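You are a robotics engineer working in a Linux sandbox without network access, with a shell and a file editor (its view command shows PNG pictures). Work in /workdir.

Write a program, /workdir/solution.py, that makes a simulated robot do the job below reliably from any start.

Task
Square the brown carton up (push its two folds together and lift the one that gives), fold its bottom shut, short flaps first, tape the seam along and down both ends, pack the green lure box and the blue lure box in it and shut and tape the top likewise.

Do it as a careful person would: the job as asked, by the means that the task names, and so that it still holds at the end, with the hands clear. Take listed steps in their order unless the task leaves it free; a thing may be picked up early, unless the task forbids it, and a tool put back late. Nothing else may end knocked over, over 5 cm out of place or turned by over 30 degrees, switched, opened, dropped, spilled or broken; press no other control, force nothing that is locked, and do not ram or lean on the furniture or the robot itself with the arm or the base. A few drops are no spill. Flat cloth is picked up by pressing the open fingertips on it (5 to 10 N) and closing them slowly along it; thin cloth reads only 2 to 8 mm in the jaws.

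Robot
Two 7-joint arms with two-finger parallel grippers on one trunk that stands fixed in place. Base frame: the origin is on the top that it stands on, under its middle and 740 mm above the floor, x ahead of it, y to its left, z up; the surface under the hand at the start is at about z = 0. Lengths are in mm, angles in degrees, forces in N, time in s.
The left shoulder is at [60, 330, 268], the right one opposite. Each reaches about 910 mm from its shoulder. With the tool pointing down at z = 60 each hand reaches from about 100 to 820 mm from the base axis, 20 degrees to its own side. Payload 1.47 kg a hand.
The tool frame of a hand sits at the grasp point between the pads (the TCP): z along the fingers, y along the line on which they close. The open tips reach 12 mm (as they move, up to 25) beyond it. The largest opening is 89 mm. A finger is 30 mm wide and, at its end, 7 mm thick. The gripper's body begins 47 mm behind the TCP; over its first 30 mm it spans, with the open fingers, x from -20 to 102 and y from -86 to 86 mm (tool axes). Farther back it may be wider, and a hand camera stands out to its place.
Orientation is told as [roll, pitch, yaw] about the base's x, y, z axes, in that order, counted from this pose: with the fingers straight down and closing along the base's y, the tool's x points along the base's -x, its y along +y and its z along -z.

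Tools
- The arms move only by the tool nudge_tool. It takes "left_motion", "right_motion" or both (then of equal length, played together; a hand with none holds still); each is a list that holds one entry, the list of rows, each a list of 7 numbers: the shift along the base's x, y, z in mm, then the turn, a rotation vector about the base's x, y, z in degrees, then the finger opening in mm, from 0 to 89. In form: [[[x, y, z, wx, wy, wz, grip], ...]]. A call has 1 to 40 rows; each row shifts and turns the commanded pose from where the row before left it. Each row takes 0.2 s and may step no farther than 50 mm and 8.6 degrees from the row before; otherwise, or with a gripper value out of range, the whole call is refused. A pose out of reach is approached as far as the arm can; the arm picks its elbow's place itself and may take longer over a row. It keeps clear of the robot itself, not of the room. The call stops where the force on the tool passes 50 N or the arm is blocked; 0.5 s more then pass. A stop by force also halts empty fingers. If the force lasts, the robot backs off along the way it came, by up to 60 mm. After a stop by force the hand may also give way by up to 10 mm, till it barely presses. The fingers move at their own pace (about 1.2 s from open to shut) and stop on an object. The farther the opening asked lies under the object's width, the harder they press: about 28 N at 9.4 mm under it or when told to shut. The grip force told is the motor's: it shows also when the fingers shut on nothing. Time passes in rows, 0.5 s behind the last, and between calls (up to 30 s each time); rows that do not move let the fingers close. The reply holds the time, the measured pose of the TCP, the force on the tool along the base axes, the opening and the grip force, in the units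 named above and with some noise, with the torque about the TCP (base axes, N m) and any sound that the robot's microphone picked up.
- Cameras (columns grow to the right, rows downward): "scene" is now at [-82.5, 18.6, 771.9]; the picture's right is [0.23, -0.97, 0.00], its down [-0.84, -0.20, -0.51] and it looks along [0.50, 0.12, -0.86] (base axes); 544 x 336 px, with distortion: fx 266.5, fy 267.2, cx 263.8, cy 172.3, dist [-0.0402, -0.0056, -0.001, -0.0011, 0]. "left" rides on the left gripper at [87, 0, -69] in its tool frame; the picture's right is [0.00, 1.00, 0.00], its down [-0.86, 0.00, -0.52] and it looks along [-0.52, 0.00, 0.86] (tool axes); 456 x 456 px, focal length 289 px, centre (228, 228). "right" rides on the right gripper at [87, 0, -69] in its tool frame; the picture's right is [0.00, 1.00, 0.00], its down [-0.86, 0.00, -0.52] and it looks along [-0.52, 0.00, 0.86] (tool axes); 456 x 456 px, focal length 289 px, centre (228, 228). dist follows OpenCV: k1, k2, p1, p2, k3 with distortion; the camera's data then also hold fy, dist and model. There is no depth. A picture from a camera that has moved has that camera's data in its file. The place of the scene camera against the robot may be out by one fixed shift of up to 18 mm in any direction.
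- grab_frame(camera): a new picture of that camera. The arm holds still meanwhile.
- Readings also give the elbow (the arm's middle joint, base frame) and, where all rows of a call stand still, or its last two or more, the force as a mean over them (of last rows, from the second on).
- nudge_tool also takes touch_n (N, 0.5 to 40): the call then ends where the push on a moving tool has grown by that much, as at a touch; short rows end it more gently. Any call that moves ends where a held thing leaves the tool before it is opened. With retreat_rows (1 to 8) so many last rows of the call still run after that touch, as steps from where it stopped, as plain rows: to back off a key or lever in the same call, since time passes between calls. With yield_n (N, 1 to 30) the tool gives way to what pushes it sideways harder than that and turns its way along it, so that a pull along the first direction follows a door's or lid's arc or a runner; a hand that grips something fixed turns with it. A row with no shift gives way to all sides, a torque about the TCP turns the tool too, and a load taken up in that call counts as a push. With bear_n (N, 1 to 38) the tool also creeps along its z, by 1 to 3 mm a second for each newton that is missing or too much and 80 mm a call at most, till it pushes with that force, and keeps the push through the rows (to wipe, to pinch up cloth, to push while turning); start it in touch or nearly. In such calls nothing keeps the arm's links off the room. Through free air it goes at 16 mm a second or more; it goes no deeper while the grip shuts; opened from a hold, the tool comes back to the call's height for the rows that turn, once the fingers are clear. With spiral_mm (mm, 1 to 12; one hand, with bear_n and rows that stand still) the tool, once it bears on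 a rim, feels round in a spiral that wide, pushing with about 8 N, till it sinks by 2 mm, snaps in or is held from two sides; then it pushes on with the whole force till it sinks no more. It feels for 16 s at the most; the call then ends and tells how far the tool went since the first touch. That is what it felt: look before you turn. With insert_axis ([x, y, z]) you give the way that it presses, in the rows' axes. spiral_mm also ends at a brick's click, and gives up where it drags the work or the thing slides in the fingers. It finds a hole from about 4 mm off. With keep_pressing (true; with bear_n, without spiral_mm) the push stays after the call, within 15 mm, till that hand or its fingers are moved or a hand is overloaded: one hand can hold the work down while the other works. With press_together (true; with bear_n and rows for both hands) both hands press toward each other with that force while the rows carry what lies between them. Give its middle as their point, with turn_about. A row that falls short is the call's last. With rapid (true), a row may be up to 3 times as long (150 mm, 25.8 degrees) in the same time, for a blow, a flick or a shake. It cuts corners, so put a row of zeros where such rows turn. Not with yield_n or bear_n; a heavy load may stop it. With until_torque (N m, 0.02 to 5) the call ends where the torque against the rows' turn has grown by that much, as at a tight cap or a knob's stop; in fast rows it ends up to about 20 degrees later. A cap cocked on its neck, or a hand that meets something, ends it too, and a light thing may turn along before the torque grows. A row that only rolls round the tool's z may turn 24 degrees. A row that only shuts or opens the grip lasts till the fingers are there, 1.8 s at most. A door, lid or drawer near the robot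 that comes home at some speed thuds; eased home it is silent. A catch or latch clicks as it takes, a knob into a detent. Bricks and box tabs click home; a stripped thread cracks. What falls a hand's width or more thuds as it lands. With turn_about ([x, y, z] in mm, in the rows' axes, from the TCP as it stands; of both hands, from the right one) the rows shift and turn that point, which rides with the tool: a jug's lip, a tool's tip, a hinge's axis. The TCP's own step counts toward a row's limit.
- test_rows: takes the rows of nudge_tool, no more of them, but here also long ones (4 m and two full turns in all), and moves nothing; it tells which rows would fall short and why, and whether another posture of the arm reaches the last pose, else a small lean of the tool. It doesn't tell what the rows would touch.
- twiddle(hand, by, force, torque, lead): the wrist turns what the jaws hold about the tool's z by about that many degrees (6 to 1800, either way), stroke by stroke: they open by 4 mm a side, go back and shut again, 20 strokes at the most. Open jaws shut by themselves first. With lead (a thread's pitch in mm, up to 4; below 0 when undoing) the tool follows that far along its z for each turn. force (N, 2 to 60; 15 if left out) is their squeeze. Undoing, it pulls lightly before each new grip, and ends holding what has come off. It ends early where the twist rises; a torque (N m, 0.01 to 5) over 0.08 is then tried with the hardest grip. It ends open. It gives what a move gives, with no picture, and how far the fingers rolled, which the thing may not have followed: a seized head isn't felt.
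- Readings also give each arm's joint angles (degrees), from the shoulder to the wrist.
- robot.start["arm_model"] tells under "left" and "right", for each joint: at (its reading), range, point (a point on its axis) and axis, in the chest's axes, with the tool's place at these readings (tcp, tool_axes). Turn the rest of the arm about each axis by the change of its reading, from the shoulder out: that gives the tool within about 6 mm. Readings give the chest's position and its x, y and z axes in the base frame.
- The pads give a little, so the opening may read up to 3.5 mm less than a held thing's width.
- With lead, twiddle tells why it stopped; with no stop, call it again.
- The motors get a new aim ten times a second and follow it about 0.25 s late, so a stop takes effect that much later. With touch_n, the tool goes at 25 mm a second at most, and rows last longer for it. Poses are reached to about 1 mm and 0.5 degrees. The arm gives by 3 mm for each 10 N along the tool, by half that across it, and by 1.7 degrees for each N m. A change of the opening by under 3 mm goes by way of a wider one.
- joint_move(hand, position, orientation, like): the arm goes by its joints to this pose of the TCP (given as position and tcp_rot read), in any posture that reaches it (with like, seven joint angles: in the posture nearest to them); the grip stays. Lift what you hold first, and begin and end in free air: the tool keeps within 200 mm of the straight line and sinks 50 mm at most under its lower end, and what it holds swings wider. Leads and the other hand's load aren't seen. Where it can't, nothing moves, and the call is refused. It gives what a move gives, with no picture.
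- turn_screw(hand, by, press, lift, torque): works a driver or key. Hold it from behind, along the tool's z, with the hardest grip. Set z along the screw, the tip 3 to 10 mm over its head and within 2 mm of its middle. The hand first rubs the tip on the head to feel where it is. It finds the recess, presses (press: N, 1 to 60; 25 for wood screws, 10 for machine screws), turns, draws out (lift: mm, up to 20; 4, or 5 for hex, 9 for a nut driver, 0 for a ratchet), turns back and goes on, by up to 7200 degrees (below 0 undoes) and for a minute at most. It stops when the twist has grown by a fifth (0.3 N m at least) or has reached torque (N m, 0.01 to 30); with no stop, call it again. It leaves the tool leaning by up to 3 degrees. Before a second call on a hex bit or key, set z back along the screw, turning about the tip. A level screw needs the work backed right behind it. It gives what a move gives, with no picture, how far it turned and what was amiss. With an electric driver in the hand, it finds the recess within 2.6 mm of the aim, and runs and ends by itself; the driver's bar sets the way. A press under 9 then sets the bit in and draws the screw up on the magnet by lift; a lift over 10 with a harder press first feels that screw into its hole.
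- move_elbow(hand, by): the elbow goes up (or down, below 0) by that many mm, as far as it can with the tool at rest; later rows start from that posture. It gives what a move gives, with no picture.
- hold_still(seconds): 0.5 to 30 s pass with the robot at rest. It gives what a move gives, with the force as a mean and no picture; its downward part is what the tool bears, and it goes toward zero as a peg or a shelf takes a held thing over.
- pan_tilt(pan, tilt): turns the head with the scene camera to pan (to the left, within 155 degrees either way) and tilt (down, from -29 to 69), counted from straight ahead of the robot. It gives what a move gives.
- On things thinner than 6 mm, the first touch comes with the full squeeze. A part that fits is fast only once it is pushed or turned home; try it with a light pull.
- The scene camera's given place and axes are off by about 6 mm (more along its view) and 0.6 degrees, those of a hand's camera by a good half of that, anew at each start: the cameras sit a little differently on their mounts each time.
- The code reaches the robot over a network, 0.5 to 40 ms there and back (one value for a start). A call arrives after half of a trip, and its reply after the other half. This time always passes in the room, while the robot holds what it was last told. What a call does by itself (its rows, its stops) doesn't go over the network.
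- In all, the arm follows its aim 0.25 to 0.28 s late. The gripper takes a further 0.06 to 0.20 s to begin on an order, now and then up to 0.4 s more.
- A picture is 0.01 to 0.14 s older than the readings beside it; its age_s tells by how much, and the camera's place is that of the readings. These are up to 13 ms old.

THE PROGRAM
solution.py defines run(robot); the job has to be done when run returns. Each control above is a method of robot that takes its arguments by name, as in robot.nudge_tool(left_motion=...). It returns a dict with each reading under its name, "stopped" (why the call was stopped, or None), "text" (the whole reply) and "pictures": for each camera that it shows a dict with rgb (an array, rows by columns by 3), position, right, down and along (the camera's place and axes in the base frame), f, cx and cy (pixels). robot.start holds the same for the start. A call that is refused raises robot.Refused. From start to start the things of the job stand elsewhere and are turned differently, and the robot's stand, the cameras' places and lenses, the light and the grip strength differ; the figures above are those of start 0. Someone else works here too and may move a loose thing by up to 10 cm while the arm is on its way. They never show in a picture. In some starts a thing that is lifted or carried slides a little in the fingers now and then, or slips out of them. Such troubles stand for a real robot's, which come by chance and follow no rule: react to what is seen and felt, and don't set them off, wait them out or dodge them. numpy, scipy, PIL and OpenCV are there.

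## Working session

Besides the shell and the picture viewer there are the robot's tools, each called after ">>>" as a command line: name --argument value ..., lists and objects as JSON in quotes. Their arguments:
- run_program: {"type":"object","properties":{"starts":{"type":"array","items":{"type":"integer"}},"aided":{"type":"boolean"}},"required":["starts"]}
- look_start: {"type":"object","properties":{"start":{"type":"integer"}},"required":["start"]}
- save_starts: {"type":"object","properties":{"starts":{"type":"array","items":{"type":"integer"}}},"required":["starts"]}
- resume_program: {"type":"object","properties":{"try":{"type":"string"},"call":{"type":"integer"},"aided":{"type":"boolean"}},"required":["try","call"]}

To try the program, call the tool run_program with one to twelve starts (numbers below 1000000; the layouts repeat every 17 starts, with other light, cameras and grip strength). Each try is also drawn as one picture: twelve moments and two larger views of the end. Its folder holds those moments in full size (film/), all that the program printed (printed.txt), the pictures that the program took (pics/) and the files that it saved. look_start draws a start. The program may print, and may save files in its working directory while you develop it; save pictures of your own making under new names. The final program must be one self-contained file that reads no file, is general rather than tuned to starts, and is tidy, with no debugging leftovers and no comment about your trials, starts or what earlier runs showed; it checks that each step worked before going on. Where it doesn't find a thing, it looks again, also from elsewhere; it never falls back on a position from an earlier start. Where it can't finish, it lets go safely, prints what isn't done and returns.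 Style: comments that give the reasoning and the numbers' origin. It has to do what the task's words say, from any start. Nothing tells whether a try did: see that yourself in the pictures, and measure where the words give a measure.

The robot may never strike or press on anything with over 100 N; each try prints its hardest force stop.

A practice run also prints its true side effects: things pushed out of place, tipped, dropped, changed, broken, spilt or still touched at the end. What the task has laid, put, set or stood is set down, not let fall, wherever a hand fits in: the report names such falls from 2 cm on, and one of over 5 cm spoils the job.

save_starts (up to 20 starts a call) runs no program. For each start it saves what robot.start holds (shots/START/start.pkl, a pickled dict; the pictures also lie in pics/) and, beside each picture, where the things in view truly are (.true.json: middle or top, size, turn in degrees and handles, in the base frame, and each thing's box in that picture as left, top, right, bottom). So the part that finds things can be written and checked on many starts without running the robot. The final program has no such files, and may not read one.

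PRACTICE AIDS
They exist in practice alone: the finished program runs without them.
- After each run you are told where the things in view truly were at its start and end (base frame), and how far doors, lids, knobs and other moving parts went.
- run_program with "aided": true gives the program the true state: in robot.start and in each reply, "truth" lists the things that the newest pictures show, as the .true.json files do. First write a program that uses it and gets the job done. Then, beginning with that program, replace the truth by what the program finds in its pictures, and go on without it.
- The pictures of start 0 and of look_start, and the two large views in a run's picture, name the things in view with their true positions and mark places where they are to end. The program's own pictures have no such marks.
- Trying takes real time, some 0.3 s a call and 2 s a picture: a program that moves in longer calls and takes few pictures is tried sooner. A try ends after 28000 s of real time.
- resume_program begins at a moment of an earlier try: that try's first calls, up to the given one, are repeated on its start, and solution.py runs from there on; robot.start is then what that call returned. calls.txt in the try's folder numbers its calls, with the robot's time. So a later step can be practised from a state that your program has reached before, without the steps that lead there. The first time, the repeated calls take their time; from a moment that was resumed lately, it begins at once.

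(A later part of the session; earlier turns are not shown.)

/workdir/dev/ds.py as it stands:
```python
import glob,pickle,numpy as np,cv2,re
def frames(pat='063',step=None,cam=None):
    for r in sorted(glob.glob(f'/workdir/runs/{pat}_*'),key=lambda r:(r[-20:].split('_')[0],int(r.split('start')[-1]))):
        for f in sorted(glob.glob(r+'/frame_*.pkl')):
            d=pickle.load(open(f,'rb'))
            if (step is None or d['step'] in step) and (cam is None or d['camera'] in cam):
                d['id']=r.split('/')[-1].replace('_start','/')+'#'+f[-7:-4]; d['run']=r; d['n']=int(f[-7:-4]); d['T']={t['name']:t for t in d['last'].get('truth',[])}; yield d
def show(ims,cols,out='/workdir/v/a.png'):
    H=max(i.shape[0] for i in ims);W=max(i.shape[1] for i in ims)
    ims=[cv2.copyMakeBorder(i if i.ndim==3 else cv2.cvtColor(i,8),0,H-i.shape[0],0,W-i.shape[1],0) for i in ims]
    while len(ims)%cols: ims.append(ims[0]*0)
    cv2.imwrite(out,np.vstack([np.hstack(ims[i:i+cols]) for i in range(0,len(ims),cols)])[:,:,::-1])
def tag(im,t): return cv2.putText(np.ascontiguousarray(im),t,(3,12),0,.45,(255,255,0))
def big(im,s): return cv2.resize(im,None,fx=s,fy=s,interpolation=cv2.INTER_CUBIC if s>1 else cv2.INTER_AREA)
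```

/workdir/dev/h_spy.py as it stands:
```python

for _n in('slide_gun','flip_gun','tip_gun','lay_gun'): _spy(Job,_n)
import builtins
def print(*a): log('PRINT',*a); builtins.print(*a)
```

View /workdir/runs/087_start122/film.png

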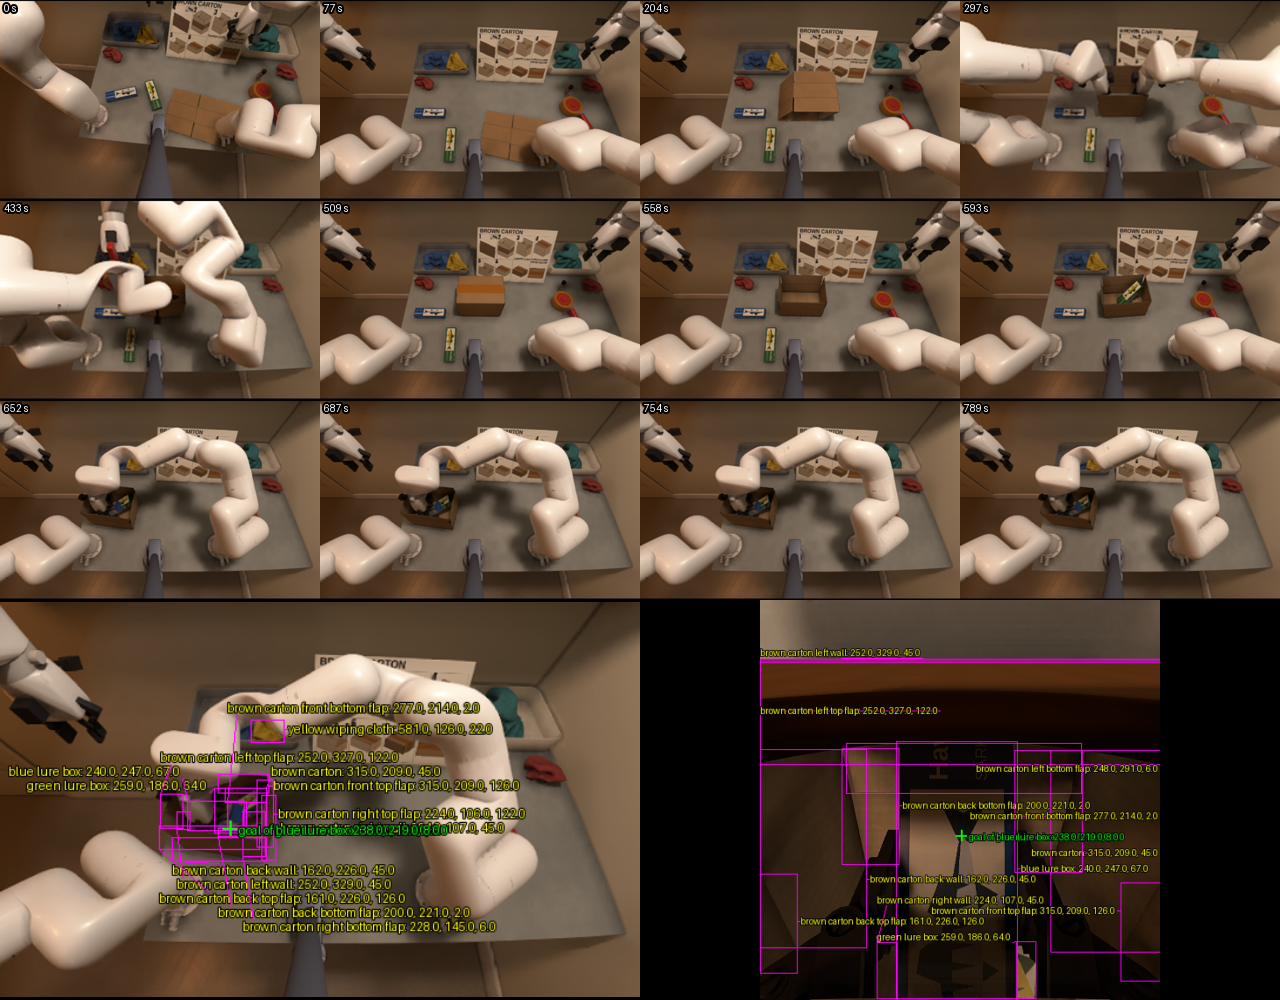

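```bash
cd /workdir; cat src/c_eyes.py | head -c 29000
```

```text
# ---------------------------------------------------------------------------------------------
# Seeing: each thing is found by fitting its outline to the pixels of its colour
# ---------------------------------------------------------------------------------------------

FREE_BENCH = (-45, -680), (495, 395)      # within these corners only the job's things and two socks lie
USUAL_BENCH = vec(.12, -.17)              # its tint under these lamps
LOOKOUTS = [(LEFT, vec(230, 200, 430)), (LEFT, vec(300, -35, 500)), (RIGHT, vec(250, -250, 430)), (RIGHT, vec(230, -480, 430))]
NOT_CARTON = ('gun', *LURES)              # the roll and the labels look a little like card
NOT_GUN = ('carton', *LURES)
SKEWS = (-45, -25, 0, 25, 45)
BALL = np.array([unit(v) for v in itertools.product((-1, 0, 1), repeat=3) if any(v)]) * 1.05


def ramp(values, low, high):
    return np.clip((values - low) / (high - low), 0, 1).astype(np.float32)


def ring(middle, radius):
    return middle + radius * np.array([heading(angle) for angle in range(0, 360, 15)])


def sleeve(skew=0., short=0., far=0., near=0., lower=0.):
    """The corners of the carton's walls and flaps about its middle, with the walls upright.

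    The upper flaps are folded in by the angles short, far and near, and the lower ones by lower."""
    across = rot(Z, -skew) @ X
    panels = []
    for side in (1, -1):
        for middle, run, crease, angle in ((across * side * SHORT / 2, Y * LONG / 2, LONG_CREASE, far if side > 0 else near),
                                           (Y * side * LONG / 2, across * SHORT / 2, SHORT_CREASE, short)):
            out = unit(np.cross(run, Z))
            out *= np.sign(out @ middle)
            bend = [middle + out * CARD / 2 + Z * crease * up for up in (-1, 1)]
            edge = [at + FLAP * (Z * up * cos(fold) - out * sin(fold)) for at, up, fold in zip(bend, (-1, 1), (lower, angle))]
            for one, other in ((edge[0], bend[0]), bend, (bend[1], edge[1])):
                thick = unit(np.cross(run, other - one)) * CARD / 2
                panels.append([end + a * run + b * thick for end in (one, other) for a in (-1, 1) for b in (-1, 1)])
    return np.array(panels)


def standing_shape(x, y, yaw, skew, waist, flaps):
    return sleeve(skew, *flaps, 90 * (waist < HALF_OPEN)) @ rot(Z, yaw - 90).T + vec(x, y, waist)


def lying_shape(x, y, yaw, opened):
    """On a long wall, with the left fold at x, y."""
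    fold = rot(Z, opened - 90) @ X * -SHORT / 2 + Y * LONG / 2
    across = heading(yaw)
    return (sleeve(90 - opened) - fold) @ np.array([Z, across, np.cross(Z, across)]) + vec(x, y, CARD)


def gun_parts(origin, axes):
    """The gun's hub and handle, which are red, then its roll, its roller and the tape between those."""
    def drum(middle, radius):
        return np.vstack([ring(level(middle, z), radius) for z in (4, ROLL_TOP)])

    parts = [ring(ROLL_AT + Z * ROLL_TOP, HUB_RADIUS), block_corners((HANDLE_AT, np.eye(3), HANDLE_SIZE / 2)),
             drum(ROLL_AT, ROLL_RADIUS), drum(ROLLER_AT, ROLLER_RADIUS), np.vstack([drum(end, 1) for end in TAPE_RUN])]
    return [origin + part @ axes.T for part in parts]


class View:
    """One picture without lens distortion. Its tints are the log ratios of red and blue to green."""

    def __init__(self, picture):
        rgb = picture['rgb'].astype(np.float32)
        self.position = vec(*picture['position'])
        self.axes = np.array([picture[axis] for axis in ('right', 'down', 'along')], float)
        self.focal = vec(picture['f'], picture.get('fy', picture['f']))
        self.centre = vec(picture['cx'], picture['cy'])
        if 'dist' in picture:
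            lens = np.vstack([np.column_stack([np.diag(self.focal), self.centre - .5]), Z])
            rgb = cv2.undistort(rgb, lens, vec(*picture['dist']))
        if rgb.shape[0] > 400:      # a hand's camera is close enough to spare half its pixels
            rgb = cv2.resize(rgb, None, fx=.5, fy=.5, interpolation=cv2.INTER_AREA)
            self.focal, self.centre = self.focal / 2, self.centre / 2
        logs = np.log(rgb + 4)      # the 4 keeps the grain of dark pixels from looking coloured
        self.light, self.tint = logs.mean(axis=2), logs[..., [0, 2]] - logs[..., [1]]
        self.size = np.array(rgb.shape[1::-1])
        self.seen = np.ones_like(self.light)

    def project(self, points):
        local = (points - self.position) @ self.axes.T
        return np.clip(local[..., :2] / np.maximum(local[..., 2:], 10) * self.focal + self.centre, -2000, 2000)

    def on_plane(self, height):
        """Where each pixel's ray meets a level plane."""
        pixels = np.stack(np.meshgrid(*map(np.arange, self.size)), axis=-1) + .5
        rays = (pixels - self.centre) / self.focal @ self.axes[:2] + self.axes[2]
        return self.position + rays * (height - self.position[2]) / np.minimum(rays[..., 2:], -1e-3)

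    def over_bench(self, height=0.):
        places = self.on_plane(height)[..., :2]
        return ((places > FREE_BENCH[0]) & (places < FREE_BENCH[1])).all(axis=-1)

    def sample(self, layer, points):
        """A layer's values at a grid of points."""
        return cv2.remap(layer, (self.project(points) - .5).astype(np.float32), None, cv2.INTER_LINEAR)

    def paint(self, solids, low=(0, 0), high=None, fine=4):
        """How much of each pixel some convex solids cover."""
        size = (self.size if high is None else high) - np.array(low)
        canvas = np.zeros(size[::-1] * fine, np.uint8)
        for solid in solids:
            corners = np.round(((self.project(solid) - low) * fine - .5) * 16).astype(np.int32)
            cv2.fillConvexPoly(canvas, cv2.convexHull(corners), 255, cv2.LINE_8, 4)
        return cv2.resize(canvas, size.tolist(), interpolation=cv2.INTER_AREA).astype(np.float32) / 255

    def hide(self, solids):
        self.seen *= 1 - self.paint([s for s in solids if ((s - self.position) @ self.axes[2]).max() > 30], fine=1)

    def bench_tint(self):
        """The commonest of the paler colours that lie on the bench."""
        samples = self.tint[self.over_bench() & (self.seen > 0) & (self.light > 3.7)]
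        samples = samples[(np.abs(samples - USUAL_BENCH) < .25).all(axis=1)]
        if len(samples) < 500:
            return None
        return np.median(samples[np.abs(samples - np.median(samples, axis=0)).sum(axis=1) < .15], axis=0)

    def sort_colours(self, bench):
        """Against the bench, card reads (0.3, -0.4), the gun (1.1, -0.2), tape (0.5, -1), green
        (-0.4, -0.45) and blue (-0.4, 0.45). Each ramp is centred about half way there."""
        red, blue = np.moveaxis(self.tint - bench, 2, 0)
        # Card in the shade has the tape's tint, but only tape is brighter in red than the bench is.
        glow = self.light + self.tint @ vec(2, -1) / 3 - np.median(self.light[np.hypot(red, blue) < .1].tolist() or 0)
        self.colour = {'card': ramp(np.minimum(2.6 * red, -2 * blue), .16, .44), 'red': ramp(red + blue, .15, .55),
                       'tape': ramp(np.minimum(-blue, 2.5 * red), .5, .75) * ramp(glow, -.1, .15),
                       'green': ramp(np.minimum(-red, .1 - blue), .04, .24), 'blue': ramp(np.minimum(blue, .05 - red), .08, .28)}

    def agreement(self, solids, marked, known):
        """Overlap over union of some solids and the marked pixels near them, as far as these are known.
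        It counts for less if most of their corners are out of sight."""
        painted = self.paint(solids, fine=2)
        near = cv2.dilate(painted, np.ones((15, 15))) * known
        overlap = (np.minimum(painted, marked) * near).sum() / ((np.maximum(painted, marked) * near).sum() + 20)
        return overlap * min(self.sample(self.seen, np.vstack(solids)[None]).mean() / .5, 1)

    def fit(self, shape, start, spread, marked, known, blurs=(6, 3, 1.2)):
        return fit_views([(self, shape, marked, known)], start, spread, blurs)

    def search(self, shape, guesses, spread, marked, known, blob, tries=2):
        """Shift each guess (x, y, ...) onto a blob, and fit the likeliest. Tells the agreement and the values."""
        places = self.on_plane(np.vstack(shape(*guesses[0]))[:, 2].mean())[..., :2].reshape(-1, 2)

        def centred(guess):
            guess = vec(*guess)
            guess[:2] += np.average(places, 0, blob.ravel()) - np.vstack(shape(*guess)).mean(axis=0)[:2]
            painted = self.paint(shape(*guess), fine=1) * self.seen + 1e-9
            guess[:2] += np.clip(np.average(places, 0, blob.ravel()) - np.average(places, 0, painted.ravel()), -60, 60)
            return guess

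        guesses = sorted(map(centred, guesses), key=lambda guess: -self.agreement(shape(*guess), marked, known))
        fits = [self.fit(shape, guess, spread, marked, known) for guess in guesses[:tries]]
        return max(((self.agreement(shape(*values), marked, known), values) for values in fits), key=lambda pair: pair[0])

    def largest(self, marked, height, joined=1):
        """The largest patch of marked pixels over the free bench, and its area in square mm at that height."""
        patches = (marked * self.seen > .5) & self.over_bench(height)
        count, labels = cv2.connectedComponents(cv2.dilate(patches.astype(np.uint8), np.ones((joined, joined))))
        depth = (self.on_plane(height) - self.position) @ self.axes[2]
        areas = np.bincount(labels[patches], depth[patches] ** 3, count) / self.focal.prod() / (self.position[2] - height)
        return (patches & (labels == areas.argmax())).astype(np.float32), areas.max()

    # ----- the things -----

    def card(self):
        """Beyond the free bench, the floor and the leaflet's drawings look like card and tell nothing."""
        # Mixed pixels lean to the brighter bench, which moves an outline in by half a pixel.
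        marked = (self.colour['card'] + cv2.dilate(self.colour['card'], cv2.getStructuringElement(cv2.MORPH_CROSS, (3, 3)))) / 2
        return marked, self.seen * np.where(self.over_bench(), 1, 1 - marked).astype(np.float32)

    def find_lying(self, guesses):
        """guesses are pairs of a yaw and an angle of opening."""
        marked, known = self.card()
        blob, area = self.largest(marked * known, 10)
        if area < 20000:
            return 0, None, None, None
        flat = max(opened for _, opened in guesses) < 10
        score, (x, y, yaw, opened) = self.search(lying_shape, [(0, 0, *guess) for guess in guesses],
                                                 (200, 200, 50, .1 if flat else 30), marked, known, blob, 3)
        fold, across = vec(x, y, 0), heading(yaw)
        if flat and self.slit(fold, across) < self.slit(fold - across * FLAT, -across):
            fold, across = fold - across * FLAT, -across
        return score, fold, across, opened

    def slit(self, fold, across):
        """How dark a line shows between the flaps, a short wall's length from a fold."""
        lengthwise = np.outer(np.r_[-110:-49:5, 50:111:5], np.cross(across, Z))
        points = fold + Z * 13 - np.outer(SHORT + np.arange(-21, 22, 1.5), across)[:, None] + lengthwise
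        weights = self.sample(self.seen, points).min(axis=0)
        profile = self.sample(self.light, points) @ weights / (weights.sum() + 3)
        return ((profile[:-8] + profile[8:]) / 2 - profile[4:-4]).max()

    def find_standing(self, waist, stages, skews=(0,)):
        """The carton with its upper flaps at the likeliest of some stages. A later stage must agree clearly
        better, for card that it leaves unexplained costs nothing where the leaflet lies behind it."""
        marked, known = self.card()
        blob, area = self.largest(marked * known, 0)
        guesses = [(0, 0, yaw, skew) for yaw in range(15, 181, 15) for skew in skews]
        best = 0, None
        for flaps in stages if area > 15000 else ():
            score, (x, y, yaw, skew) = self.search(lambda *values: standing_shape(*values, waist, flaps), guesses,
                                                   (200, 200, 50, 20 if len(skews) > 1 else 1.5), marked, known, blob)
            if score > best[0] + .04:
                best = score, Carton(vec(x, y, 0), heading(yaw % 180), waist, skew, flaps)
        return best

    def lure_near(self, place, yaws, reach):
        """Glare washes a lure box's colour out, so it is found by the straight edges of its top.

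        reach is how far off the place it may lie, along and across itself. Tells the share of
        its rim that shows an edge, its middle and its direction."""
        length, width = (LURE_BOX[:2] / 4).astype(int) * 2      # in cells of 2 mm
        u, v = np.meshgrid(*[2. * np.arange(-half, half + 1) for half in (vec(length, width) + reach) // 2])
        best = []
        for yaw in yaws:
            axes = gun_axes(heading(yaw))
            grid = place + Z * LURE_BOX[2] / 2 + u[..., None] * axes[:, 0] + v[..., None] * axes[:, 1]
            light, seen = self.sample(self.light, grid), self.sample(self.seen, grid)
            shares = []
            for way, window in ((0, (length - 4, 1)), (1, (1, width - 4))):
                # The label's edge lies 2 cells within the box's, and may stand in for it.
                slope = np.abs(np.gradient(cv2.blur(light, (9, 1) if way == 0 else (1, 9)), axis=way))
                edge = cv2.GaussianBlur(ramp(slope, .015, .09) * seen + .3 * (1 - seen), (0, 0), 1)
                edge, apart = cv2.blur(edge, window) + 1e-3, (width, length)[way] // 2
                shares.append(np.sqrt(np.roll(edge, apart, way) * np.roll(edge, -apart, way)))
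            share = (.65 * shares[0] + .35 * shares[1])[width // 2:-width // 2, length // 2:-length // 2]
            row, column = np.unravel_index(share.argmax(), share.shape)
            best.append((share.max(), level(grid[row + width // 2, column + length // 2], place[2]), axes[:, 0]))
        return max(best, key=lambda found: found[0])

    def find_lure(self, name):
        blob, area = self.largest(self.colour[name], LURE_BOX[2], 3)
        if area < 500:
            return 0, None, None
        seed = np.average(self.on_plane(LURE_BOX[2]).reshape(-1, 3), 0, blob.ravel())
        _, middle, along = self.lure_near(level(seed, LURE_BOX[2] / 2), range(0, 180, 5), (66, 20))
        return self.lure_near(middle, yaw_of(along) + np.arange(-4, 5), (8, 8))

    def find_gun(self):
        """The hub is a round red patch; the handle may point any way from there."""
        def shape(x, y, yaw):
            axes = gun_axes(heading(yaw))
            return gun_parts(vec(x, y, 0) - axes @ ROLL_AT, axes)[:2]

        self.hide(map(block_corners, SOCKS))        # they are as red as the gun
        marked, places = self.colour['red'], self.on_plane(ROLL_TOP)
        depth = cv2.distanceTransform(((marked * self.seen > .5) & self.over_bench(ROLL_TOP)).astype(np.uint8), cv2.DIST_L2, 5)
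        radius = depth * ((places - self.position) @ self.axes[2]) / self.focal[0]
        hubs = (depth == cv2.dilate(depth, np.ones((9, 9)))) & (radius > HUB_RADIUS / 2) & (places[..., 1] < -100)
        count, _, _, pixels = cv2.connectedComponentsWithStats(cv2.dilate(hubs.astype(np.uint8), np.ones((5, 5))))
        best = 0, None, None
        for column, row in pixels[1:].round().astype(int):
            x, y, _ = places[row, column]
            yaw = max(range(0, 360, 4), key=lambda yaw: self.agreement(shape(x, y, yaw)[1:], marked, self.seen))
            x, y, yaw = self.fit(shape, (x, y, yaw), (50, 50, 30), marked, self.seen, (3, 1.2))
            hub, handle = shape(x, y, yaw)      # a little of the handle must show, or its direction is a guess
            score = min(self.agreement([hub, handle], marked, self.seen), 5 * self.agreement([handle], marked, self.seen))
            if score > best[0]:
                best = score, vec(x, y, 0) - gun_axes(heading(yaw)) @ ROLL_AT, heading(yaw)
        return best


def fit_views(sights, start, spread, blurs):
    """The values for which shape(*values) best covers the marked pixels in some sights (view, shape, marked,
    known), by Gauss-Newton from coarse to fine. spread tells how far each value may lie from its start."""
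    def outlines(values):
        return [view.project(np.vstack(shape(*values))) for view, shape, *_ in sights]

    def miss(values):
        misses = []
        for (view, shape, marked, known), (low, high) in zip(sights, corners):
            window = np.s_[low[1]:high[1], low[0]:high[0]]
            painted = view.paint(shape(*values), low, high, 4 if blur < 2 else 2)
            misses.append(cv2.GaussianBlur((painted - marked[window]) * known[window], (0, 0), blur).ravel())
        return np.concatenate(misses).astype(float)

    start, spread = vec(*start), vec(*spread)
    values = start.copy()
    for blur in blurs:
        corners = []
        for (view, *_), outline in zip(sights, outlines(values)):
            low = np.clip(outline.min(axis=0) - 4 * blur - 4, 0, view.size - 2).astype(int)
            corners.append((low, np.clip(outline.max(axis=0) + 4 * blur + 4, low + 2, view.size).astype(int)))
        # Each value is tried by as much as shifts the outline by half the blur.
        moved = [np.abs(np.vstack(outlines(values + .1 * d)) - np.vstack(outlines(values))).max() for d in np.eye(len(values))]
        steps = np.minimum(.05 * blur / (vec(*moved) + 1e-9), spread)
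        trust = .5 / blur / spread ** 2        # an edge's place is good to about 0.15 pixels
        for turn in range(8):
            if turn % 4 == 0:
                slopes = np.column_stack([miss(values + d) - miss(values - d) for d in np.diag(steps)]) / (2 * steps)
            change = np.linalg.solve(slopes.T @ slopes + np.diag(trust), slopes.T @ miss(values) + trust * (values - start))
            change /= max(np.abs(change / steps).max() / 4, 1)
            values -= change
            if np.abs(change / steps).max() < .1:
                break
    return values


def find_fallen_gun(views):
    """The gun in any attitude, from several views. Tells their agreement, its origin and its axes."""
    body = np.vstack([*gun_parts(0, np.eye(3)), GUN_PLATE])

    def pose(x, y, *angles):
        """With the handle's middle over x, y and its lowest point on the bench."""
        axes = gun_attitude(*angles)
        return level(vec(x, y, 0) - axes @ HANDLE_AT, -(body @ axes[2]).min()), axes

    def share(points, layers):
        """How much of each row of points is marked, in the views that see it."""
        marked, seen = (sum(view.sample(layer * view.seen, points).mean(axis=-1) for view, layer in zip(views, each))
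                        for each in (layers, [1] * len(views)))
        return marked / (seen + .5)

    def fitted(guess):
        def shape(*values):
            return gun_parts(*pose(*values))

        def plate(view, values):
            """Seen from below, the steel plate hides most of the gun, and is as grey as the bench."""
            origin, axes = pose(*values)
            return view.paint([origin + GUN_PLATE @ axes.T] if (view.position - origin) @ axes[:, 2] < 0 else [])

        play = 10 if guess[3:] in LEANING else .02
        values = fit_views([(view, shape, layer, view.seen * (1 - plate(view, guess))) for view, layer in zip(views, warm)],
                           guess, (30, 30, 20, play, play), (3, 1.2))
        overlap, union = 0, 300
        for view, layer in zip(views, warm):
            painted = view.paint(shape(*values))
            near, painted = cv2.dilate(painted, np.ones((15, 15))) * view.seen, painted * (1 - plate(view, values))
            overlap, union = overlap + (np.minimum(painted, layer) * near).sum(), union + (np.maximum(painted, layer) * near).sum()
        return overlap / union - play / 200, values      # a freer fit must agree better

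    for view in views:
        view.hide(map(block_corners, SOCKS))
    red = [view.colour['red'] for view in views]
    warm = [np.maximum(view.colour['red'], view.colour['card']) * view.over_bench(30) for view in views]
    # Any red pixel may be the handle's middle. Then the handle is red all along, and the roll lies at its end.
    handle = np.outer(np.linspace(-60, 45, 12), X)
    roll = np.vstack([ring(ROLL_AT + Z * z, ROLL_RADIUS - 8)[::2] for z in (8, ROLL_TOP - 4)] + [ROLLER_AT] * 6) - HANDLE_AT
    found = []
    for resting in RESTING + LEANING:
        origin, axes = pose(0, 0, 0, *resting)
        height = (origin + axes @ HANDLE_AT)[2]
        places = np.vstack([view.on_plane(height)[(layer * view.seen > .5) & view.over_bench(height)] for view, layer in zip(views, red)])
        places = np.unique(places // 8, axis=0) * vec(8, 8, 0) + vec(4, 4, height)
        guesses = []
        for yaw in range(0, 360, 10) if len(places) else ():
            axes = gun_attitude(yaw, *resting)
            merit = share(places[:, None] + handle @ axes.T, red) * share(places[:, None] + roll @ axes.T, warm)
            guesses.append((merit.max(), (*places[merit.argmax(), :2], yaw, *resting)))
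        found += [fitted(max(guesses)[1])] if guesses else []
    score, values = max(found, key=lambda pair: pair[0], default=(0, np.zeros(5)))
    return (score, *pose(*values))


def finger_solids(opening):
    """The fingers and their links in the tool's axes, a little too large."""
    return [block_corners(block_between((-x, opening / 2 + inner, low), (x, opening / 2 + outer, tip_length(opening) + high))) * vec(1, side, 1)
            for side in (1, -1) for x, inner, outer, low, high in ((17, -1, 12, -40, 2), (20, 0, 24, -70, -18), (21, 0, 42, -70, -45))]


class Eyes:
    """Takes pictures, finds the things in them, and keeps the rig's map of the things up to date."""

    def __init__(self, rig):
        self.rig = rig
        self.bench = {}                                   # its tint in each camera
        self.correction = np.zeros(3), np.eye(3)          # of the head camera's place and axes
        self.held_offset = np.zeros(3)                    # the right camera's error at the held gun

    def picture(self, camera='scene', ignoring=(), arms=True):
        """A view in which the robot and some of the things count as unseen."""
        rig = self.rig
        if camera in HANDS and rig.width(camera) < 1.5:      # shut fingers would hide the middle of the view
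            rig.set_grip(**{camera: 60})
        view = View(rig.call('grab_frame', camera=camera)['pictures'][camera])
        if camera == 'scene':
            view.position, view.axes = view.position + self.correction[0], view.axes @ self.correction[1].T
        else:
            view.seen[-24:] = 0     # the gripper's housing
        for hand in HANDS:
            tcp, axes = rig.measured(hand)
            view.hide([tcp + solid @ axes.T for solid in finger_solids(rig.width(hand))])
            if arms:
                middles, radii = rig.arm[hand].balls(rig.posture(hand)[None], rig.load[hand])
                count = len(ARM_BALLS) if hand == camera else len(radii)
                view.hide([middle + BALL * radius for middle, radius in zip(middles[0, :count], radii)])
                view.hide([np.vstack([ring(level(rig.arm[hand].base, z), radius) for z, radius in ((0, 66), (250, 52))])])
        if arms:
            view.hide([block_corners(block_between((-100, -30, 0), (x, 30, z))) for x, z in ((15, 130), (-40, 500))])     # the mast
        view.hide([block_corners((*rig.things[name][:2], rig.things[name][2] + 3)) for name in ignoring if name in rig.things])
        if self.bench.get(camera) is None:
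            self.bench[camera] = view.bench_tint()
        view.sort_colours(USUAL_BENCH if self.bench[camera] is None else self.bench[camera])
        return view

    def from_above(self, hand, place, side=X, ignoring=()):
        self.rig.travel(hand, [looking_down(place, side)])
        return self.picture(hand, ignoring)

    def seek(self, name, find, least, camera='scene', ignoring=()):
        """What find tells of a thing, once it scores high enough: first in the camera that usually
        sees it, then from above with each empty hand, beginning where it was last."""
        rig = self.rig
        score, *found = find(self.picture(camera, ignoring))
        last = rig.things[name][0] if name in rig.things else WORK_PLACE
        for hand, place in sorted(LOOKOUTS, key=lambda lookout: np.linalg.norm(level(lookout[1] - last))):
            if score < least and not rig.holds(hand):
                score, *found = find(self.from_above(hand, place, X, ignoring))
                rig.rest(hand)
        if score < least:
            raise Trouble(f'the {name} is not to be seen as it should be')
        return found

    def lying(self, opened=False):
        """The lying carton's left fold, the way to that from its other fold, and how far it has opened."""
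        if opened:      # then it looks alike from both ends, but it cannot have turned far
            guesses = [(yaw, angle) for yaw in range(45, 136, 15) for angle in (10, 40, 70)]
        else:
            guesses = [(yaw, 2) for yaw in range(0, 180, 15)]
        fold, across, angle = self.seek('carton', lambda view: view.find_lying(guesses), .8, ignoring=NOT_CARTON)
        middle, axes, half = flat_block(fold, across)
        rise = Z * SHORT / 2 * sin(max(angle - 2, 0))
        self.rig.things['carton'] = middle + rise, axes, half + rise
        return fold, across, angle

    def standing(self, waist, *stages, skews=(0,)):
        carton, = self.seek('carton', lambda view: view.find_standing(waist, stages, skews), .8, ignoring=NOT_CARTON)
        self.rig.things['carton'] = carton.block()
        return carton

    def stands(self):
        """Whether the open carton looks more like standing than like lying."""
        view = self.picture(ignoring=NOT_CARTON)
        return (view.find_standing(HALF_OPEN, [OPEN], SKEWS)[0]
                > view.find_lying([(yaw, angle) for yaw in range(15, 181, 15) for angle in (40, 70)])[0])

    def taped(self, carton):
        """For each cm along the seam, from right to left, whether tape lies on both its sides."""
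        view = self.picture()
        points = np.array([[carton.at(ahead, along, carton.top) for along in range(-100, 101, 10)] for ahead in (-8, 8)])
        return view.sample(view.colour['tape'], points).min(axis=0) > .5

    def wall_up(self, carton):
        """Whether a plain wall faces up: that is evenly lit, while the inside is only half as bright as the rim."""
        view = self.picture()
        points = np.array([[carton.at(ahead, along, carton.top) for along in range(-80, 81, 10)] for ahead in range(-60, 61, 10)])
        return np.ptp(np.median(view.sample(view.light, points), axis=1)) < .35

    def lure(self, name):
        middle, along = self.seek(name, lambda view: view.find_lure(name), .55)
        self.rig.things[name] = lure_block(middle, along)
        return middle, along

    def lure_below(self, hand, block):
        """A lure box's middle and direction, if a hand's camera sees it near where it is expected."""
        middle, axes, _ = block
        score, middle, along = self.picture(hand).lure_near(middle, yaw_of(axes[:, 0]) + np.arange(-14, 15, 2), (36, 24))
        return (middle, along) if score > .55 else None

    def holds_lure(self, carton, name):
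        """Whether a lure box shows inside the open carton, to the head camera or from above."""
        inside = block_corners((carton.at(0, 0, carton.top / 2), carton.block()[1], vec(SHORT, LONG, carton.top) / 2 - 8))

        def shows(view):
            area = (view.paint([inside]) * view.colour[name] * view.seen).sum()
            return area * np.linalg.norm(view.position - carton.middle) ** 2 / view.focal.prod() > 500

        if shows(self.picture()):
            return True
        view = self.from_above(LEFT, carton.at(0, 0, 400))
        self.rig.rest(LEFT)
        return shows(view)

    def gun(self, search=True):
        if search:
            origin, forward = self.seek('gun', View.find_gun, .65, RIGHT)
        else:
            score, origin, forward = self.picture(RIGHT).find_gun()
            if score < .65:
                raise Trouble('the tape gun is not where it was')
        self.note_gun(origin, gun_axes(forward))
        return origin, forward

    def note_gun(self, origin, axes):
        self.rig.things['gun'] = origin + axes @ Z * ROLL_TOP / 2, axes, vec(154, 63, ROLL_TOP / 2 + 2)

    def all_round(self):
        """Views of the whole bench in which only the gun is left to be seen."""
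        views = [self.picture(ignoring=NOT_GUN)]
        for hand, place in LOOKOUTS:
            views.append(self.from_above(hand, place, X, NOT_GUN))
            self.rig.rest(hand)
        return views

    def fallen_gun(self, views):
        score, origin, axes = find_fallen_gun(views)
        if score < .5:
            raise Trouble('the tape gun is not to be seen on the bench')
        self.note_gun(origin, axes)
        return origin, axes

    d
```

```bash
cd /workdir/dev; ./b 0 99 0 h_spy.py; cat lg; cat sm; cat sp.py; sed -n 1,60p vt.py
```

```text
ok
#!/bin/bash
# lg batch/start from to
r=/workdir/runs/${1%/*}_start${1#*/}/log.txt
awk -v a=$2 -v b=$3 '/^#/{n=substr($1,2)+0} n>=a&&n<=b' $r | if [ -z "$ALL" ]; then sed 's/blue@[^ ]* //; s/green@[^ ]* //; s/redt@[^ ]*//'; else cat; fi | sed 's/ \["(.*//; s/nudge //; s/  */ /g' | cut -c1-${W:-150}
#!/bin/bash
# summary of a batch's troubles
cd /workdir/runs; b=${1:-$(ls | sort | tail -1 | cut -c1-3)}
for d in $(ls -d ${b}_* | sort -V); do echo -n "$d: "; awk '/^=====/{s=$2} /^#/{c=$1} /TROUBLE|Traceback/{t=substr($0,9,'${W:-70}'); if(t!=p) printf "\n    [%s %s] %s",s,c,t; else printf " (again)"; p=t} /thud|snap|crack/{ } END{print ""}' $d/log.txt; done
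# sp.py run n1 n2 ... [scale cols]: show frames
import sys; from ds import *
import os
S=float(os.environ.get('S',1)); C=int(os.environ.get('C',3))
ims=[]
for a in sys.argv[1:]:
    r,ns=a.split('#'); b,s=r.split('/')
    for n in ns.split(','):
        d=pickle.load(open(f'/workdir/runs/{b}_start{s}/frame_{int(n):03d}.pkl','rb')); im=d['pic']['rgb']
        if d['camera']=='scene' and os.environ.get('CROP'): im=im[40:290,130:430]
        ims.append(tag(big(np.clip(im*1.25,0,255).astype(np.uint8),S),f'{r}#{n}'))
show(ims,min(C,len(ims)))
import sys,time
from ds import *
exec(''.join(open('/workdir/src/'+f).read() for f in('a_geom.py','b_arm.py','c_eyes.py')))
np.set_printoptions(precision=1,suppress=True,linewidth=200)
class R:
    def __init__(s,d): s.start=d['last']; s.d=d
    def grab_frame(s,camera): return dict(s.d['last'],text='',pictures={s.d['camera']:s.d['pic']})
_E={}
def eyes_for(d):
    if d['run'] not in _E: _E[d['run']]=Eyes(Rig(R(d)))
    e=_E[d['run']]; e.rig.robot.d=d; e.rig.last=dict(d['last']); return e
def view_of(d): return eyes_for(d).picture(d['camera'])
def overlay(v,d,solids=(),layer=None,S=3,box=None):
    rgb=d['pic']['rgb']
    if 'dist' in d['pic']: rgb=cv2.undistort(rgb,np.vstack([np.column_stack([np.diag(v.focal), v.centre - .5]), Z]),vec(*d['pic']['dist']))
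    im=cv2.resize(rgb,tuple((v.size*S).tolist()),interpolation=cv2.INTER_CUBIC).astype(np.float32)*1.3
    if layer is not None: im=im*.45+cv2.resize(layer,tuple((v.size*S).tolist()),interpolation=0)[...,None]*vec(120,120,120)
    im[...,2]+=cv2.resize(1-v.seen,tuple((v.size*S).tolist()),interpolation=0)*90
    im=np.clip(im,0,255).astype(np.uint8)
    for s in solids: cv2.polylines(im,[cv2.convexHull(((v.project(s)*S-.5)*16).astype(np.int32))],True,(0,255,0),1,cv2.LINE_AA,4)
    if box: im=im[box[1]*S:box[3]*S,box[0]*S:box[2]*S]
    return tag(im,d['id'])
def T(d,key): return next((t for n,t in d['T'].items() if n.endswith(key)),None)
def true_flat(d):
    w=T(d,'inside')
    if w: u=heading(w['yaw']+180); return level(w['top'])+np.cross(u,Z)*37+u*110,u
def true_standing(d,waist):
    th=90
    for k,f in (('back wall',lambda a:180-a),('left wall',lambda a:a),('right wall',lambda a:a)):
        if T(d,k): th=f(T(d,k)['now'])
    f=d['T'].get('brown carton')
    if f: u=heading(f['yaw']); u*=np.sign(u[1]); a=np.cross(u,Z); return level(f['centre'])+(a*sin(th)*(1 if waist>100 else -1)-u*cos(th))*76,yaw_of(u),90-th
    f=T(d,'inside')
    if f: u=heading(f['yaw']); u*=np.sign(u[1]); return level(f['top']),yaw_of(u),90-th
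import os
def calibrated(pat):
    """eyes per run, calibrated as in step 3"""
    fn=f'/tmp/cal_{pat}.pkl'
    if os.path.exists(fn): return pickle.load(open(fn,'rb'))
    out={}; runs={}
    for d in frames(pat,step=(0,3)): runs.setdefault(d['run'],[]).append(d)
    for r,ds_ in runs.items():
        view_of(ds_[0])
        lefts=[d for d in ds_ if d['step']==3 and d['camera']=='left'][-2:]
        if len(lefts)<2: continue
        views=[view_of(d) for d in lefts]; e=eyes_for(ds_[-1]); e.calibrate(views); out[r]=e.correction,e.bench
    pickle.dump(out,open(fn,'wb')); return out
def ceyes(d,cal):
    e=eyes_for(d); e.correction,e.bench=cal[d['run']]; return e
def cview(d,cal,**k): return ceyes(d,cal).picture(d['camera'],**k)
def true_held(d,rig):
    t=T(d,'tape gun')
    if not t or 'handles' not in t: return None
    tcp,R=rig.measured(RIGHT); c=R.T@(vec(*t['centre'])-tcp)
    h=R.T@(vec(*t['handles'][0])-tcp); a=unit((c-h)*vec(1,0,1)); b=upright(X,-40).T[:,1]; A=np.column_stack([a,b,np.cross(a,b)])
    return c-A@vec(0,0,29),A
```

>>> run_program --starts '[112,115,118,119,122]' --aided true

```text
start 112: the program ran to its end; ended at 934 s after 518 calls; force stops 0; side effects: none; picture: runs/088_start112/film.png
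truly, at the start (base frame, mm): green lure box middle [239.0, 184.0, 16.0], turned 12.0 degrees; brown carton inside top [93.0, -15.0, 79.0], turned -86.0 degrees; blue lure box middle [215.0, 334.0, 16.0], turned 152.0 degrees; carton leaflet middle [584.0, -113.0, 133.0], turned -91.0 degrees; red tape gun middle [187.0, -471.0, 29.0], turned 7.0 degrees; teal t-shirt middle [626.0, -530.0, 39.0]; shirt basket middle [622.0, -526.0, 35.0], turned -90.0 degrees; brown carton back top flap middle [221.0, -156.0, 11.0], turned to 0.0 degrees (shut 90.0, open 0.0); red sock middle [420.0, -620.0, 24.0]; brown carton back wall middle [140.0, -162.0, 11.0], turned to 178.0 degrees (shut 90.0, open 0.0)
truly, at the end (base frame, mm): brown carton middle [381.0, -33.0, 45.0], turned -90.0 degrees; green lure box middle [303.0, -30.0, 23.0], turned -60.0 degrees; blue lure box middle [303.0, -40.0, 55.0], turned 120.0 degrees; red sock middle [437.0, 413.0, 22.0]; red tape gun middle [192.0, -474.0, 29.0], turned 9.0 degrees; red sock middle [420.0, -620.0, 24.0]; teal t-shirt middle [626.0, -530.0, 39.0]; shirt basket middle [622.0, -526.0, 35.0], turned -90.0 degrees; brown carton right wall middle [303.0, -145.0, 45.0], turned to 89.6 degrees (shut 90.0, open 0.0)
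truly, parts that move: brown carton back top flap turns from 90 (shut) to 0 (open) degrees: 0 at the start, 0 to 90.3 on the way, 90 at the end; brown carton back wall turns from 90 (shut) to 0 (open) degrees: 178 at the start, 49.5 to 178 on the way, 90.4 at the end; brown carton front top flap turns from 90 (shut) to 0 (open) degrees: 0 at the start, -2.3 to 90.3 on the way, 90 at the end; brown carton left top flap turns from 90 (shut) to 0 (open) degrees: 0 at the start, 0 to 96.1 on the way, 89.7 at the end; brown carton right top flap turns from 90 (shut) to 0 (open) degrees: -0 at the start, -0 to 93.8 on the way, 89.7 at the end; brown carton left wall turns from 90 (shut) to 0 (open) degrees: 2 at the start, 2 to 130.5 on the way, 89.6 at the end; brown carton right wall turns from 90 (shut) to 0 (open) degrees: 2 at the start, 2 to 130.5 on the way, 89.6 at the end; brown carton back bottom flap turns from 90 (shut) to 0 (open) degrees: 0 at the start, -1.3 to 90.3 on the way, 90 at the end
Could not pack the green lure box: the fingers landed on something beside the green lure box.
Could not pack the blue lure box: the lure box has landed on something.
Could not pack the blue lure box: the lure box has landed on something.
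Could not get the hands clear: the lure box has landed on something.
Could not get the hands clear: the lure box has landed on something.
The carton is packed and taped.

start 115: the program ran to its end; ended at 975 s after 523 calls; force stops 0; side effects: none; picture: runs/088_start115/film.png
truly, at the start (base frame, mm): green lure box middle [299.0, 163.0, 16.0], turned 111.0 degrees; brown carton inside top [121.0, -77.0, 79.0], turned -73.0 degrees; blue lure box middle [111.0, 149.0, 16.0], turned -171.0 degrees; carton leaflet middle [583.0, -216.0, 133.0], turned -82.0 degrees; brown carton back top flap middle [279.0, -184.0, 11.0], turned to 0.0 degrees (shut 90.0, open 0.0); red sock middle [437.0, 313.0, 22.0]; brown carton front top flap middle [234.0, -41.0, 2.0], turned to 0.0 degrees (shut 90.0, open 0.0); yellow wiping cloth middle [581.0, 126.0, 22.0]; brown carton left top flap middle [220.0, -9.0, 8.0], turned to 0.0 degrees (shut 90.0, open 0.0); brown carton back wall middle [202.0, -209.0, 11.0], turned to 178.0 degrees (shut 90.0, open 0.0); blue wiping cloth middle [624.0, 268.0, 21.0]; washing basket middle [622.0, 214.0, 25.0], turned -90.0 degrees; brown carton left wall middle [146.0, -32.0, 8.0], turned to 2.0 degrees (shut 90.0, open 0.0); brown carton back bottom flap middle [124.0, -233.0, 11.0], turned to 0.0 degrees (shut 90.0, open 0.0); brown carton front bottom flap middle [79.0, -90.0, 2.0], turned to 0.0 degrees (shut 90.0, open 0.0); brown carton left bottom flap middle [72.0, -55.0, 8.0], turned to 0.0 degrees (shut 90.0, open 0.0)
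truly, at the end (base frame, mm): brown carton middle [376.0, -32.0, 45.0], turned -89.0 degrees; red sock middle [437.0, 313.0, 22.0]; red sock middle [420.0, -720.0, 24.0]; carton leaflet middle [583.0, -216.0, 133.0], turned -82.0 degrees; teal t-shirt middle [626.0, -630.0, 39.0]
truly, parts that move: brown carton back top flap turns from 90 (shut) to 0 (open) degrees: 0 at the start, 0 to 90.3 on the way, 90 at the end; brown carton front top flap turns from 90 (shut) to 0 (open) degrees: 0 at the start, -1.8 to 90.3 on the way, 90 at the end; brown carton left top flap turns from 90 (shut) to 0 (open) degrees: 0 at the start, 0 to 96.2 on the way, 89.7 at the end; brown carton back wall turns from 90 (shut) to 0 (open) degrees: 178 at the start, 50 to 178 on the way, 90.1 at the end; brown carton left wall turns from 90 (shut) to 0 (open) degrees: 2 at the start, 2 to 130 on the way, 89.9 at the end; brown carton back bottom flap turns from 90 (shut) to 0 (open) degrees: 0 at the start, -1.3 to 90.3 on the way, 90 at the end; brown carton front bottom flap turns from 90 (shut) to 0 (open) degrees: 0 at the start, 0 to 90.3 on the way, 90 at the end; brown carton left bottom flap turns from 90 (shut) to 0 (open) degrees: 0 at the start, -5.9 to 144.6 on the way, 89.7 at the end
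Could not tape the top: what the right hand held has slipped out.
Could not fetch the tape gun: there is no room to tip the tape gun over.
Could not tape the top: the tape gun is not to be seen on the bench.
Could not tape the top: the tape gun is not to be seen on the bench.
Could not tape the top: the tape gun is not to be seen on the bench.
Could not tape the top: the tape gun is not to be seen on the bench.
Not done: tape the top; put the tape gun back

start 118: the program ran to its end; ended at 835 s after 449 calls; force stops 0; side effects: none; picture: runs/088_start118/film.png
truly, at the start (base frame, mm): green lure box middle [129.0, 113.0, 16.0], turned -36.0 degrees; brown carton inside top [117.0, -91.0, 79.0], turned -107.0 degrees; blue lure box middle [299.0, 316.0, 16.0], turned -98.0 degrees; carton leaflet middle [556.0, -166.0, 133.0], turned -92.0 degrees; red sock middle [437.0, 363.0, 22.0]; brown carton left top flap middle [237.0, -92.0, 8.0], turned to 0.0 degrees (shut 90.0, open 0.0); brown carton front top flap middle [230.0, -126.0, 2.0], turned to 0.0 degrees (shut 90.0, open 0.0); yellow wiping cloth middle [581.0, 176.0, 22.0]; brown carton left wall middle [163.0, -69.0, 8.0], turned to 2.0 degrees (shut 90.0, open 0.0); blue wiping cloth middle [624.0, 318.0, 21.0]; washing basket middle [622.0, 264.0, 25.0], turned -90.0 degrees; brown carton back top flap middle [186.0, -270.0, 11.0], turned to 0.0 degrees (shut 90.0, open 0.0); brown carton back wall middle [108.0, -245.0, 11.0], turned to 178.0 degrees (shut 90.0, open 0.0); brown carton left bottom flap middle [89.0, -46.0, 8.0], turned to 0.0 degrees (shut 90.0, open 0.0); brown carton front bottom flap middle [75.0, -78.0, 2.0], turned to 0.0 degrees (shut 90.0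, open 0.0)
truly, at the end (base frame, mm): brown carton middle [380.0, -33.0, 45.0], turned -90.0 degrees; blue lure box middle [306.0, -29.0, 55.0], turned -60.0 degrees; red tape gun middle [190.0, -502.0, 29.0], turned 11.0 degrees; red sock middle [437.0, 363.0, 22.0]; red sock middle [420.0, -670.0, 24.0]; teal t-shirt middle [626.0, -580.0, 39.0]; shirt basket middle [622.0, -576.0, 35.0], turned -90.0 degrees
truly, parts that move: brown carton left top flap turns from 90 (shut) to 0 (open) degrees: 0 at the start, 0 to 95.4 on the way, 89.7 at the end; brown carton front top flap turns from 90 (shut) to 0 (open) degrees: 0 at the start, -1.7 to 90.3 on the way, 90 at the end; brown carton left wall turns from 90 (shut) to 0 (open) degrees: 2 at the start, 2 to 130.6 on the way, 89.7 at the end; brown carton back top flap turns from 90 (shut) to 0 (open) degrees: 0 at the start, -0.1 to 90.3 on the way, 90 at the end; brown carton back wall turns from 90 (shut) to 0 (open) degrees: 178 at the start, 49.4 to 178 on the way, 90.3 at the end; brown carton left bottom flap turns from 90 (shut) to 0 (open) degrees: 0 at the start, -6 to 149 on the way, 89.7 at the end; brown carton front bottom flap turns from 90 (shut) to 0 (open) degrees: 0 at the start, 0 to 90.3 on the way, 90 at the end; brown carton right top flap turns from 90 (shut) to 0 (open) degrees: -0 at the start, -0 to 94 on the way, 89.7 at the end
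Could not slide the carton into place and set the head camera: the blue lure box is not where it was.
The carton is packed and taped.

start 119: the program ran to its end; ended at 899 s after 491 calls; force stops 0; side effects: none; picture: runs/088_start119/film.png
truly, at the start (base frame, mm): green lure box middle [296.0, 145.0, 16.0], turned 12.0 degrees; brown carton inside top [203.0, -73.0, 79.0], turned -3.0 degrees; blue lure box middle [223.0, 287.0, 16.0], turned 149.0 degrees; red sock middle [437.0, 363.0, 22.0]; carton leaflet middle [585.0, -163.0, 133.0], turned -86.0 degrees; blue wiping cloth middle [624.0, 318.0, 21.0]; yellow wiping cloth middle [581.0, 176.0, 22.0]; washing basket middle [622.0, 264.0, 25.0], turned -90.0 degrees; brown carton right bottom flap middle [385.0, -123.0, 4.0], turned to -0.0 degrees (shut 90.0, open 0.0); brown carton back bottom flap middle [350.0, -125.0, 11.0], turned to 0.0 degrees (shut 90.0, open 0.0); red tape gun middle [189.0, -512.0, 29.0], turned 12.0 degrees; brown carton back top flap middle [358.0, 38.0, 11.0], turned to 0.0 degrees (shut 90.0, open 0.0); teal t-shirt middle [626.0, -580.0, 39.0]; brown carton back wall middle [354.0, -43.0, 11.0], turned to 178.0 degrees (shut 90.0, open 0.0); shirt basket middle [622.0, -576.0, 35.0], turned -90.0 degrees; brown carton front bottom flap middle [200.0, -117.0, 2.0], turned to 0.0 degrees (shut 90.0, open 0.0)
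truly, at the end (base frame, mm): brown carton middle [377.0, -33.0, 45.0], turned -90.0 degrees; green lure box middle [296.0, -22.0, 23.0], turned -60.0 degrees; brown carton inside top [300.0, -33.0, 8.0], turned -90.0 degrees; red tape gun middle [205.0, -506.0, 29.0], turned 11.0 degrees; red sock middle [437.0, 363.0, 22.0]; red sock middle [420.0, -670.0, 24.0]; teal t-shirt middle [626.0, -580.0, 39.0]; shirt basket middle [622.0, -576.0, 35.0], turned -90.0 degrees
truly, parts that move: brown carton right bottom flap turns from 90 (shut) to 0 (open) degrees: -0 at the start, -0.5 to 148 on the way, 89.7 at the end; brown carton back bottom flap turns from 90 (shut) to 0 (open) degrees: 0 at the start, 0 to 90.3 on the way, 90 at the end; brown carton back top flap turns from 90 (shut) to 0 (open) degrees: 0 at the start, -0.6 to 90.3 on the way, 90 at the end; brown carton back wall turns from 90 (shut) to 0 (open) degrees: 178 at the start, 48.5 to 178 on the way, 90.2 at the end; brown carton front bottom flap turns from 90 (shut) to 0 (open) degrees: 0 at the start, 0 to 90.3 on the way, 90 at the end; brown carton left bottom flap turns from 90 (shut) to 0 (open) degrees: 0 at the start, -6 to 146 on the way, 89.7 at the end; brown carton left wall turns from 90 (shut) to 0 (open) degrees: 2 at the start, 2 to 131.5 on the way, 89.8 at the end; brown carton left top flap turns from 90 (shut) to 0 (open) degrees: 0 at the start, 0 to 96.1 on the way, 89.7 at the end
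Could not tape the top: stopped in row 7 (right hand): the held thing left the tool; the commanded pose is now the measured one.
The carton is packed and taped.

start 122: the program ran to its end; ended at 903 s after 488 calls; force stops 1, the hardest at 50 N; side effects: none; picture: runs/088_start122/film.png
truly, at the start (base frame, mm): green lure box middle [201.0, 44.0, 16.0], turned -157.0 degrees; brown carton inside top [87.0, -141.0, 79.0], turned -102.0 degrees; blue lure box middle [188.0, 212.0, 16.0], turned 109.0 degrees; carton leaflet middle [549.0, -221.0, 133.0], turned -93.0 degrees; brown carton back top flap middle [171.0, -312.0, 11.0], turned to 0.0 degrees (shut 90.0, open 0.0); red tape gun middle [239.0, -555.0, 29.0], turned 17.0 degrees; yellow wiping cloth middle [581.0, 126.0, 22.0]; brown carton front top flap middle [202.0, -165.0, 2.0], turned to 0.0 degrees (shut 90.0, open 0.0); brown carton left top flap middle [206.0, -130.0, 8.0], turned to 0.0 degrees (shut 90.0, open 0.0); brown carton back wall middle [92.0, -295.0, 11.0], turned to 178.0 degrees (shut 90.0, open 0.0); washing basket middle [622.0, 214.0, 25.0], turned -90.0 degrees; teal t-shirt middle [626.0, -630.0, 39.0]; red sock middle [437.0, 313.0, 22.0]; shirt basket middle [622.0, -626.0, 35.0], turned -90.0 degrees; blue wiping cloth middle [624.0, 268.0, 21.0]; brown carton left wall middle [130.0, -114.0, 8.0], turned to 2.0 degrees (shut 90.0, open 0.0)
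truly, at the end (base frame, mm): brown carton middle [382.0, -28.0, 45.0], turned -89.0 degrees; green lure box middle [307.0, -36.0, 23.0], turned 120.0 degrees; brown carton inside top [305.0, -29.0, 8.0], turned -89.0 degrees; red tape gun middle [237.0, -553.0, 29.0], turned 16.0 degrees; red sock middle [437.0, 313.0, 22.0]; red sock middle [420.0, -720.0, 24.0]; carton leaflet middle [549.0, -221.0, 133.0], turned -93.0 degrees; teal t-shirt middle [626.0, -630.0, 39.0]
truly, parts that move: brown carton back top flap turns from 90 (shut) to 0 (open) degrees: 0 at the start, 0 to 90.3 on the way, 90 at the end; brown carton front top flap turns from 90 (shut) to 0 (open) degrees: 0 at the start, -1.9 to 90.3 on the way, 90 at the end; brown carton left top flap turns from 90 (shut) to 0 (open) degrees: 0 at the start, 0 to 96.1 on the way, 89.7 at the end; brown carton back wall turns from 90 (shut) to 0 (open) degrees: 178 at the start, 50.1 to 178 on the way, 90.4 at the end; brown carton left wall turns from 90 (shut) to 0 (open) degrees: 2 at the start, 2 to 129.9 on the way, 89.6 at the end; brown carton left bottom flap turns from 90 (shut) to 0 (open) degrees: 0 at the start, -6 to 147.3 on the way, 89.7 at the end; brown carton front bottom flap turns from 90 (shut) to 0 (open) degrees: 0 at the start, 0 to 90.3 on the way, 90 at the end; brown carton back bottom flap turns from 90 (shut) to 0 (open) degrees: 0 at the start, -1.3 to 90.3 on the way, 90 at the end
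Could not look over the bench: stopped (left hand): the force on the tool passed its limit at 50 N (the readings are from after the stop); the commanded pose is now the measured one.
Could not slide the carton into place and set the head camera: the fingers landed on something beside the green lure box.
The carton is packed and taped.
```

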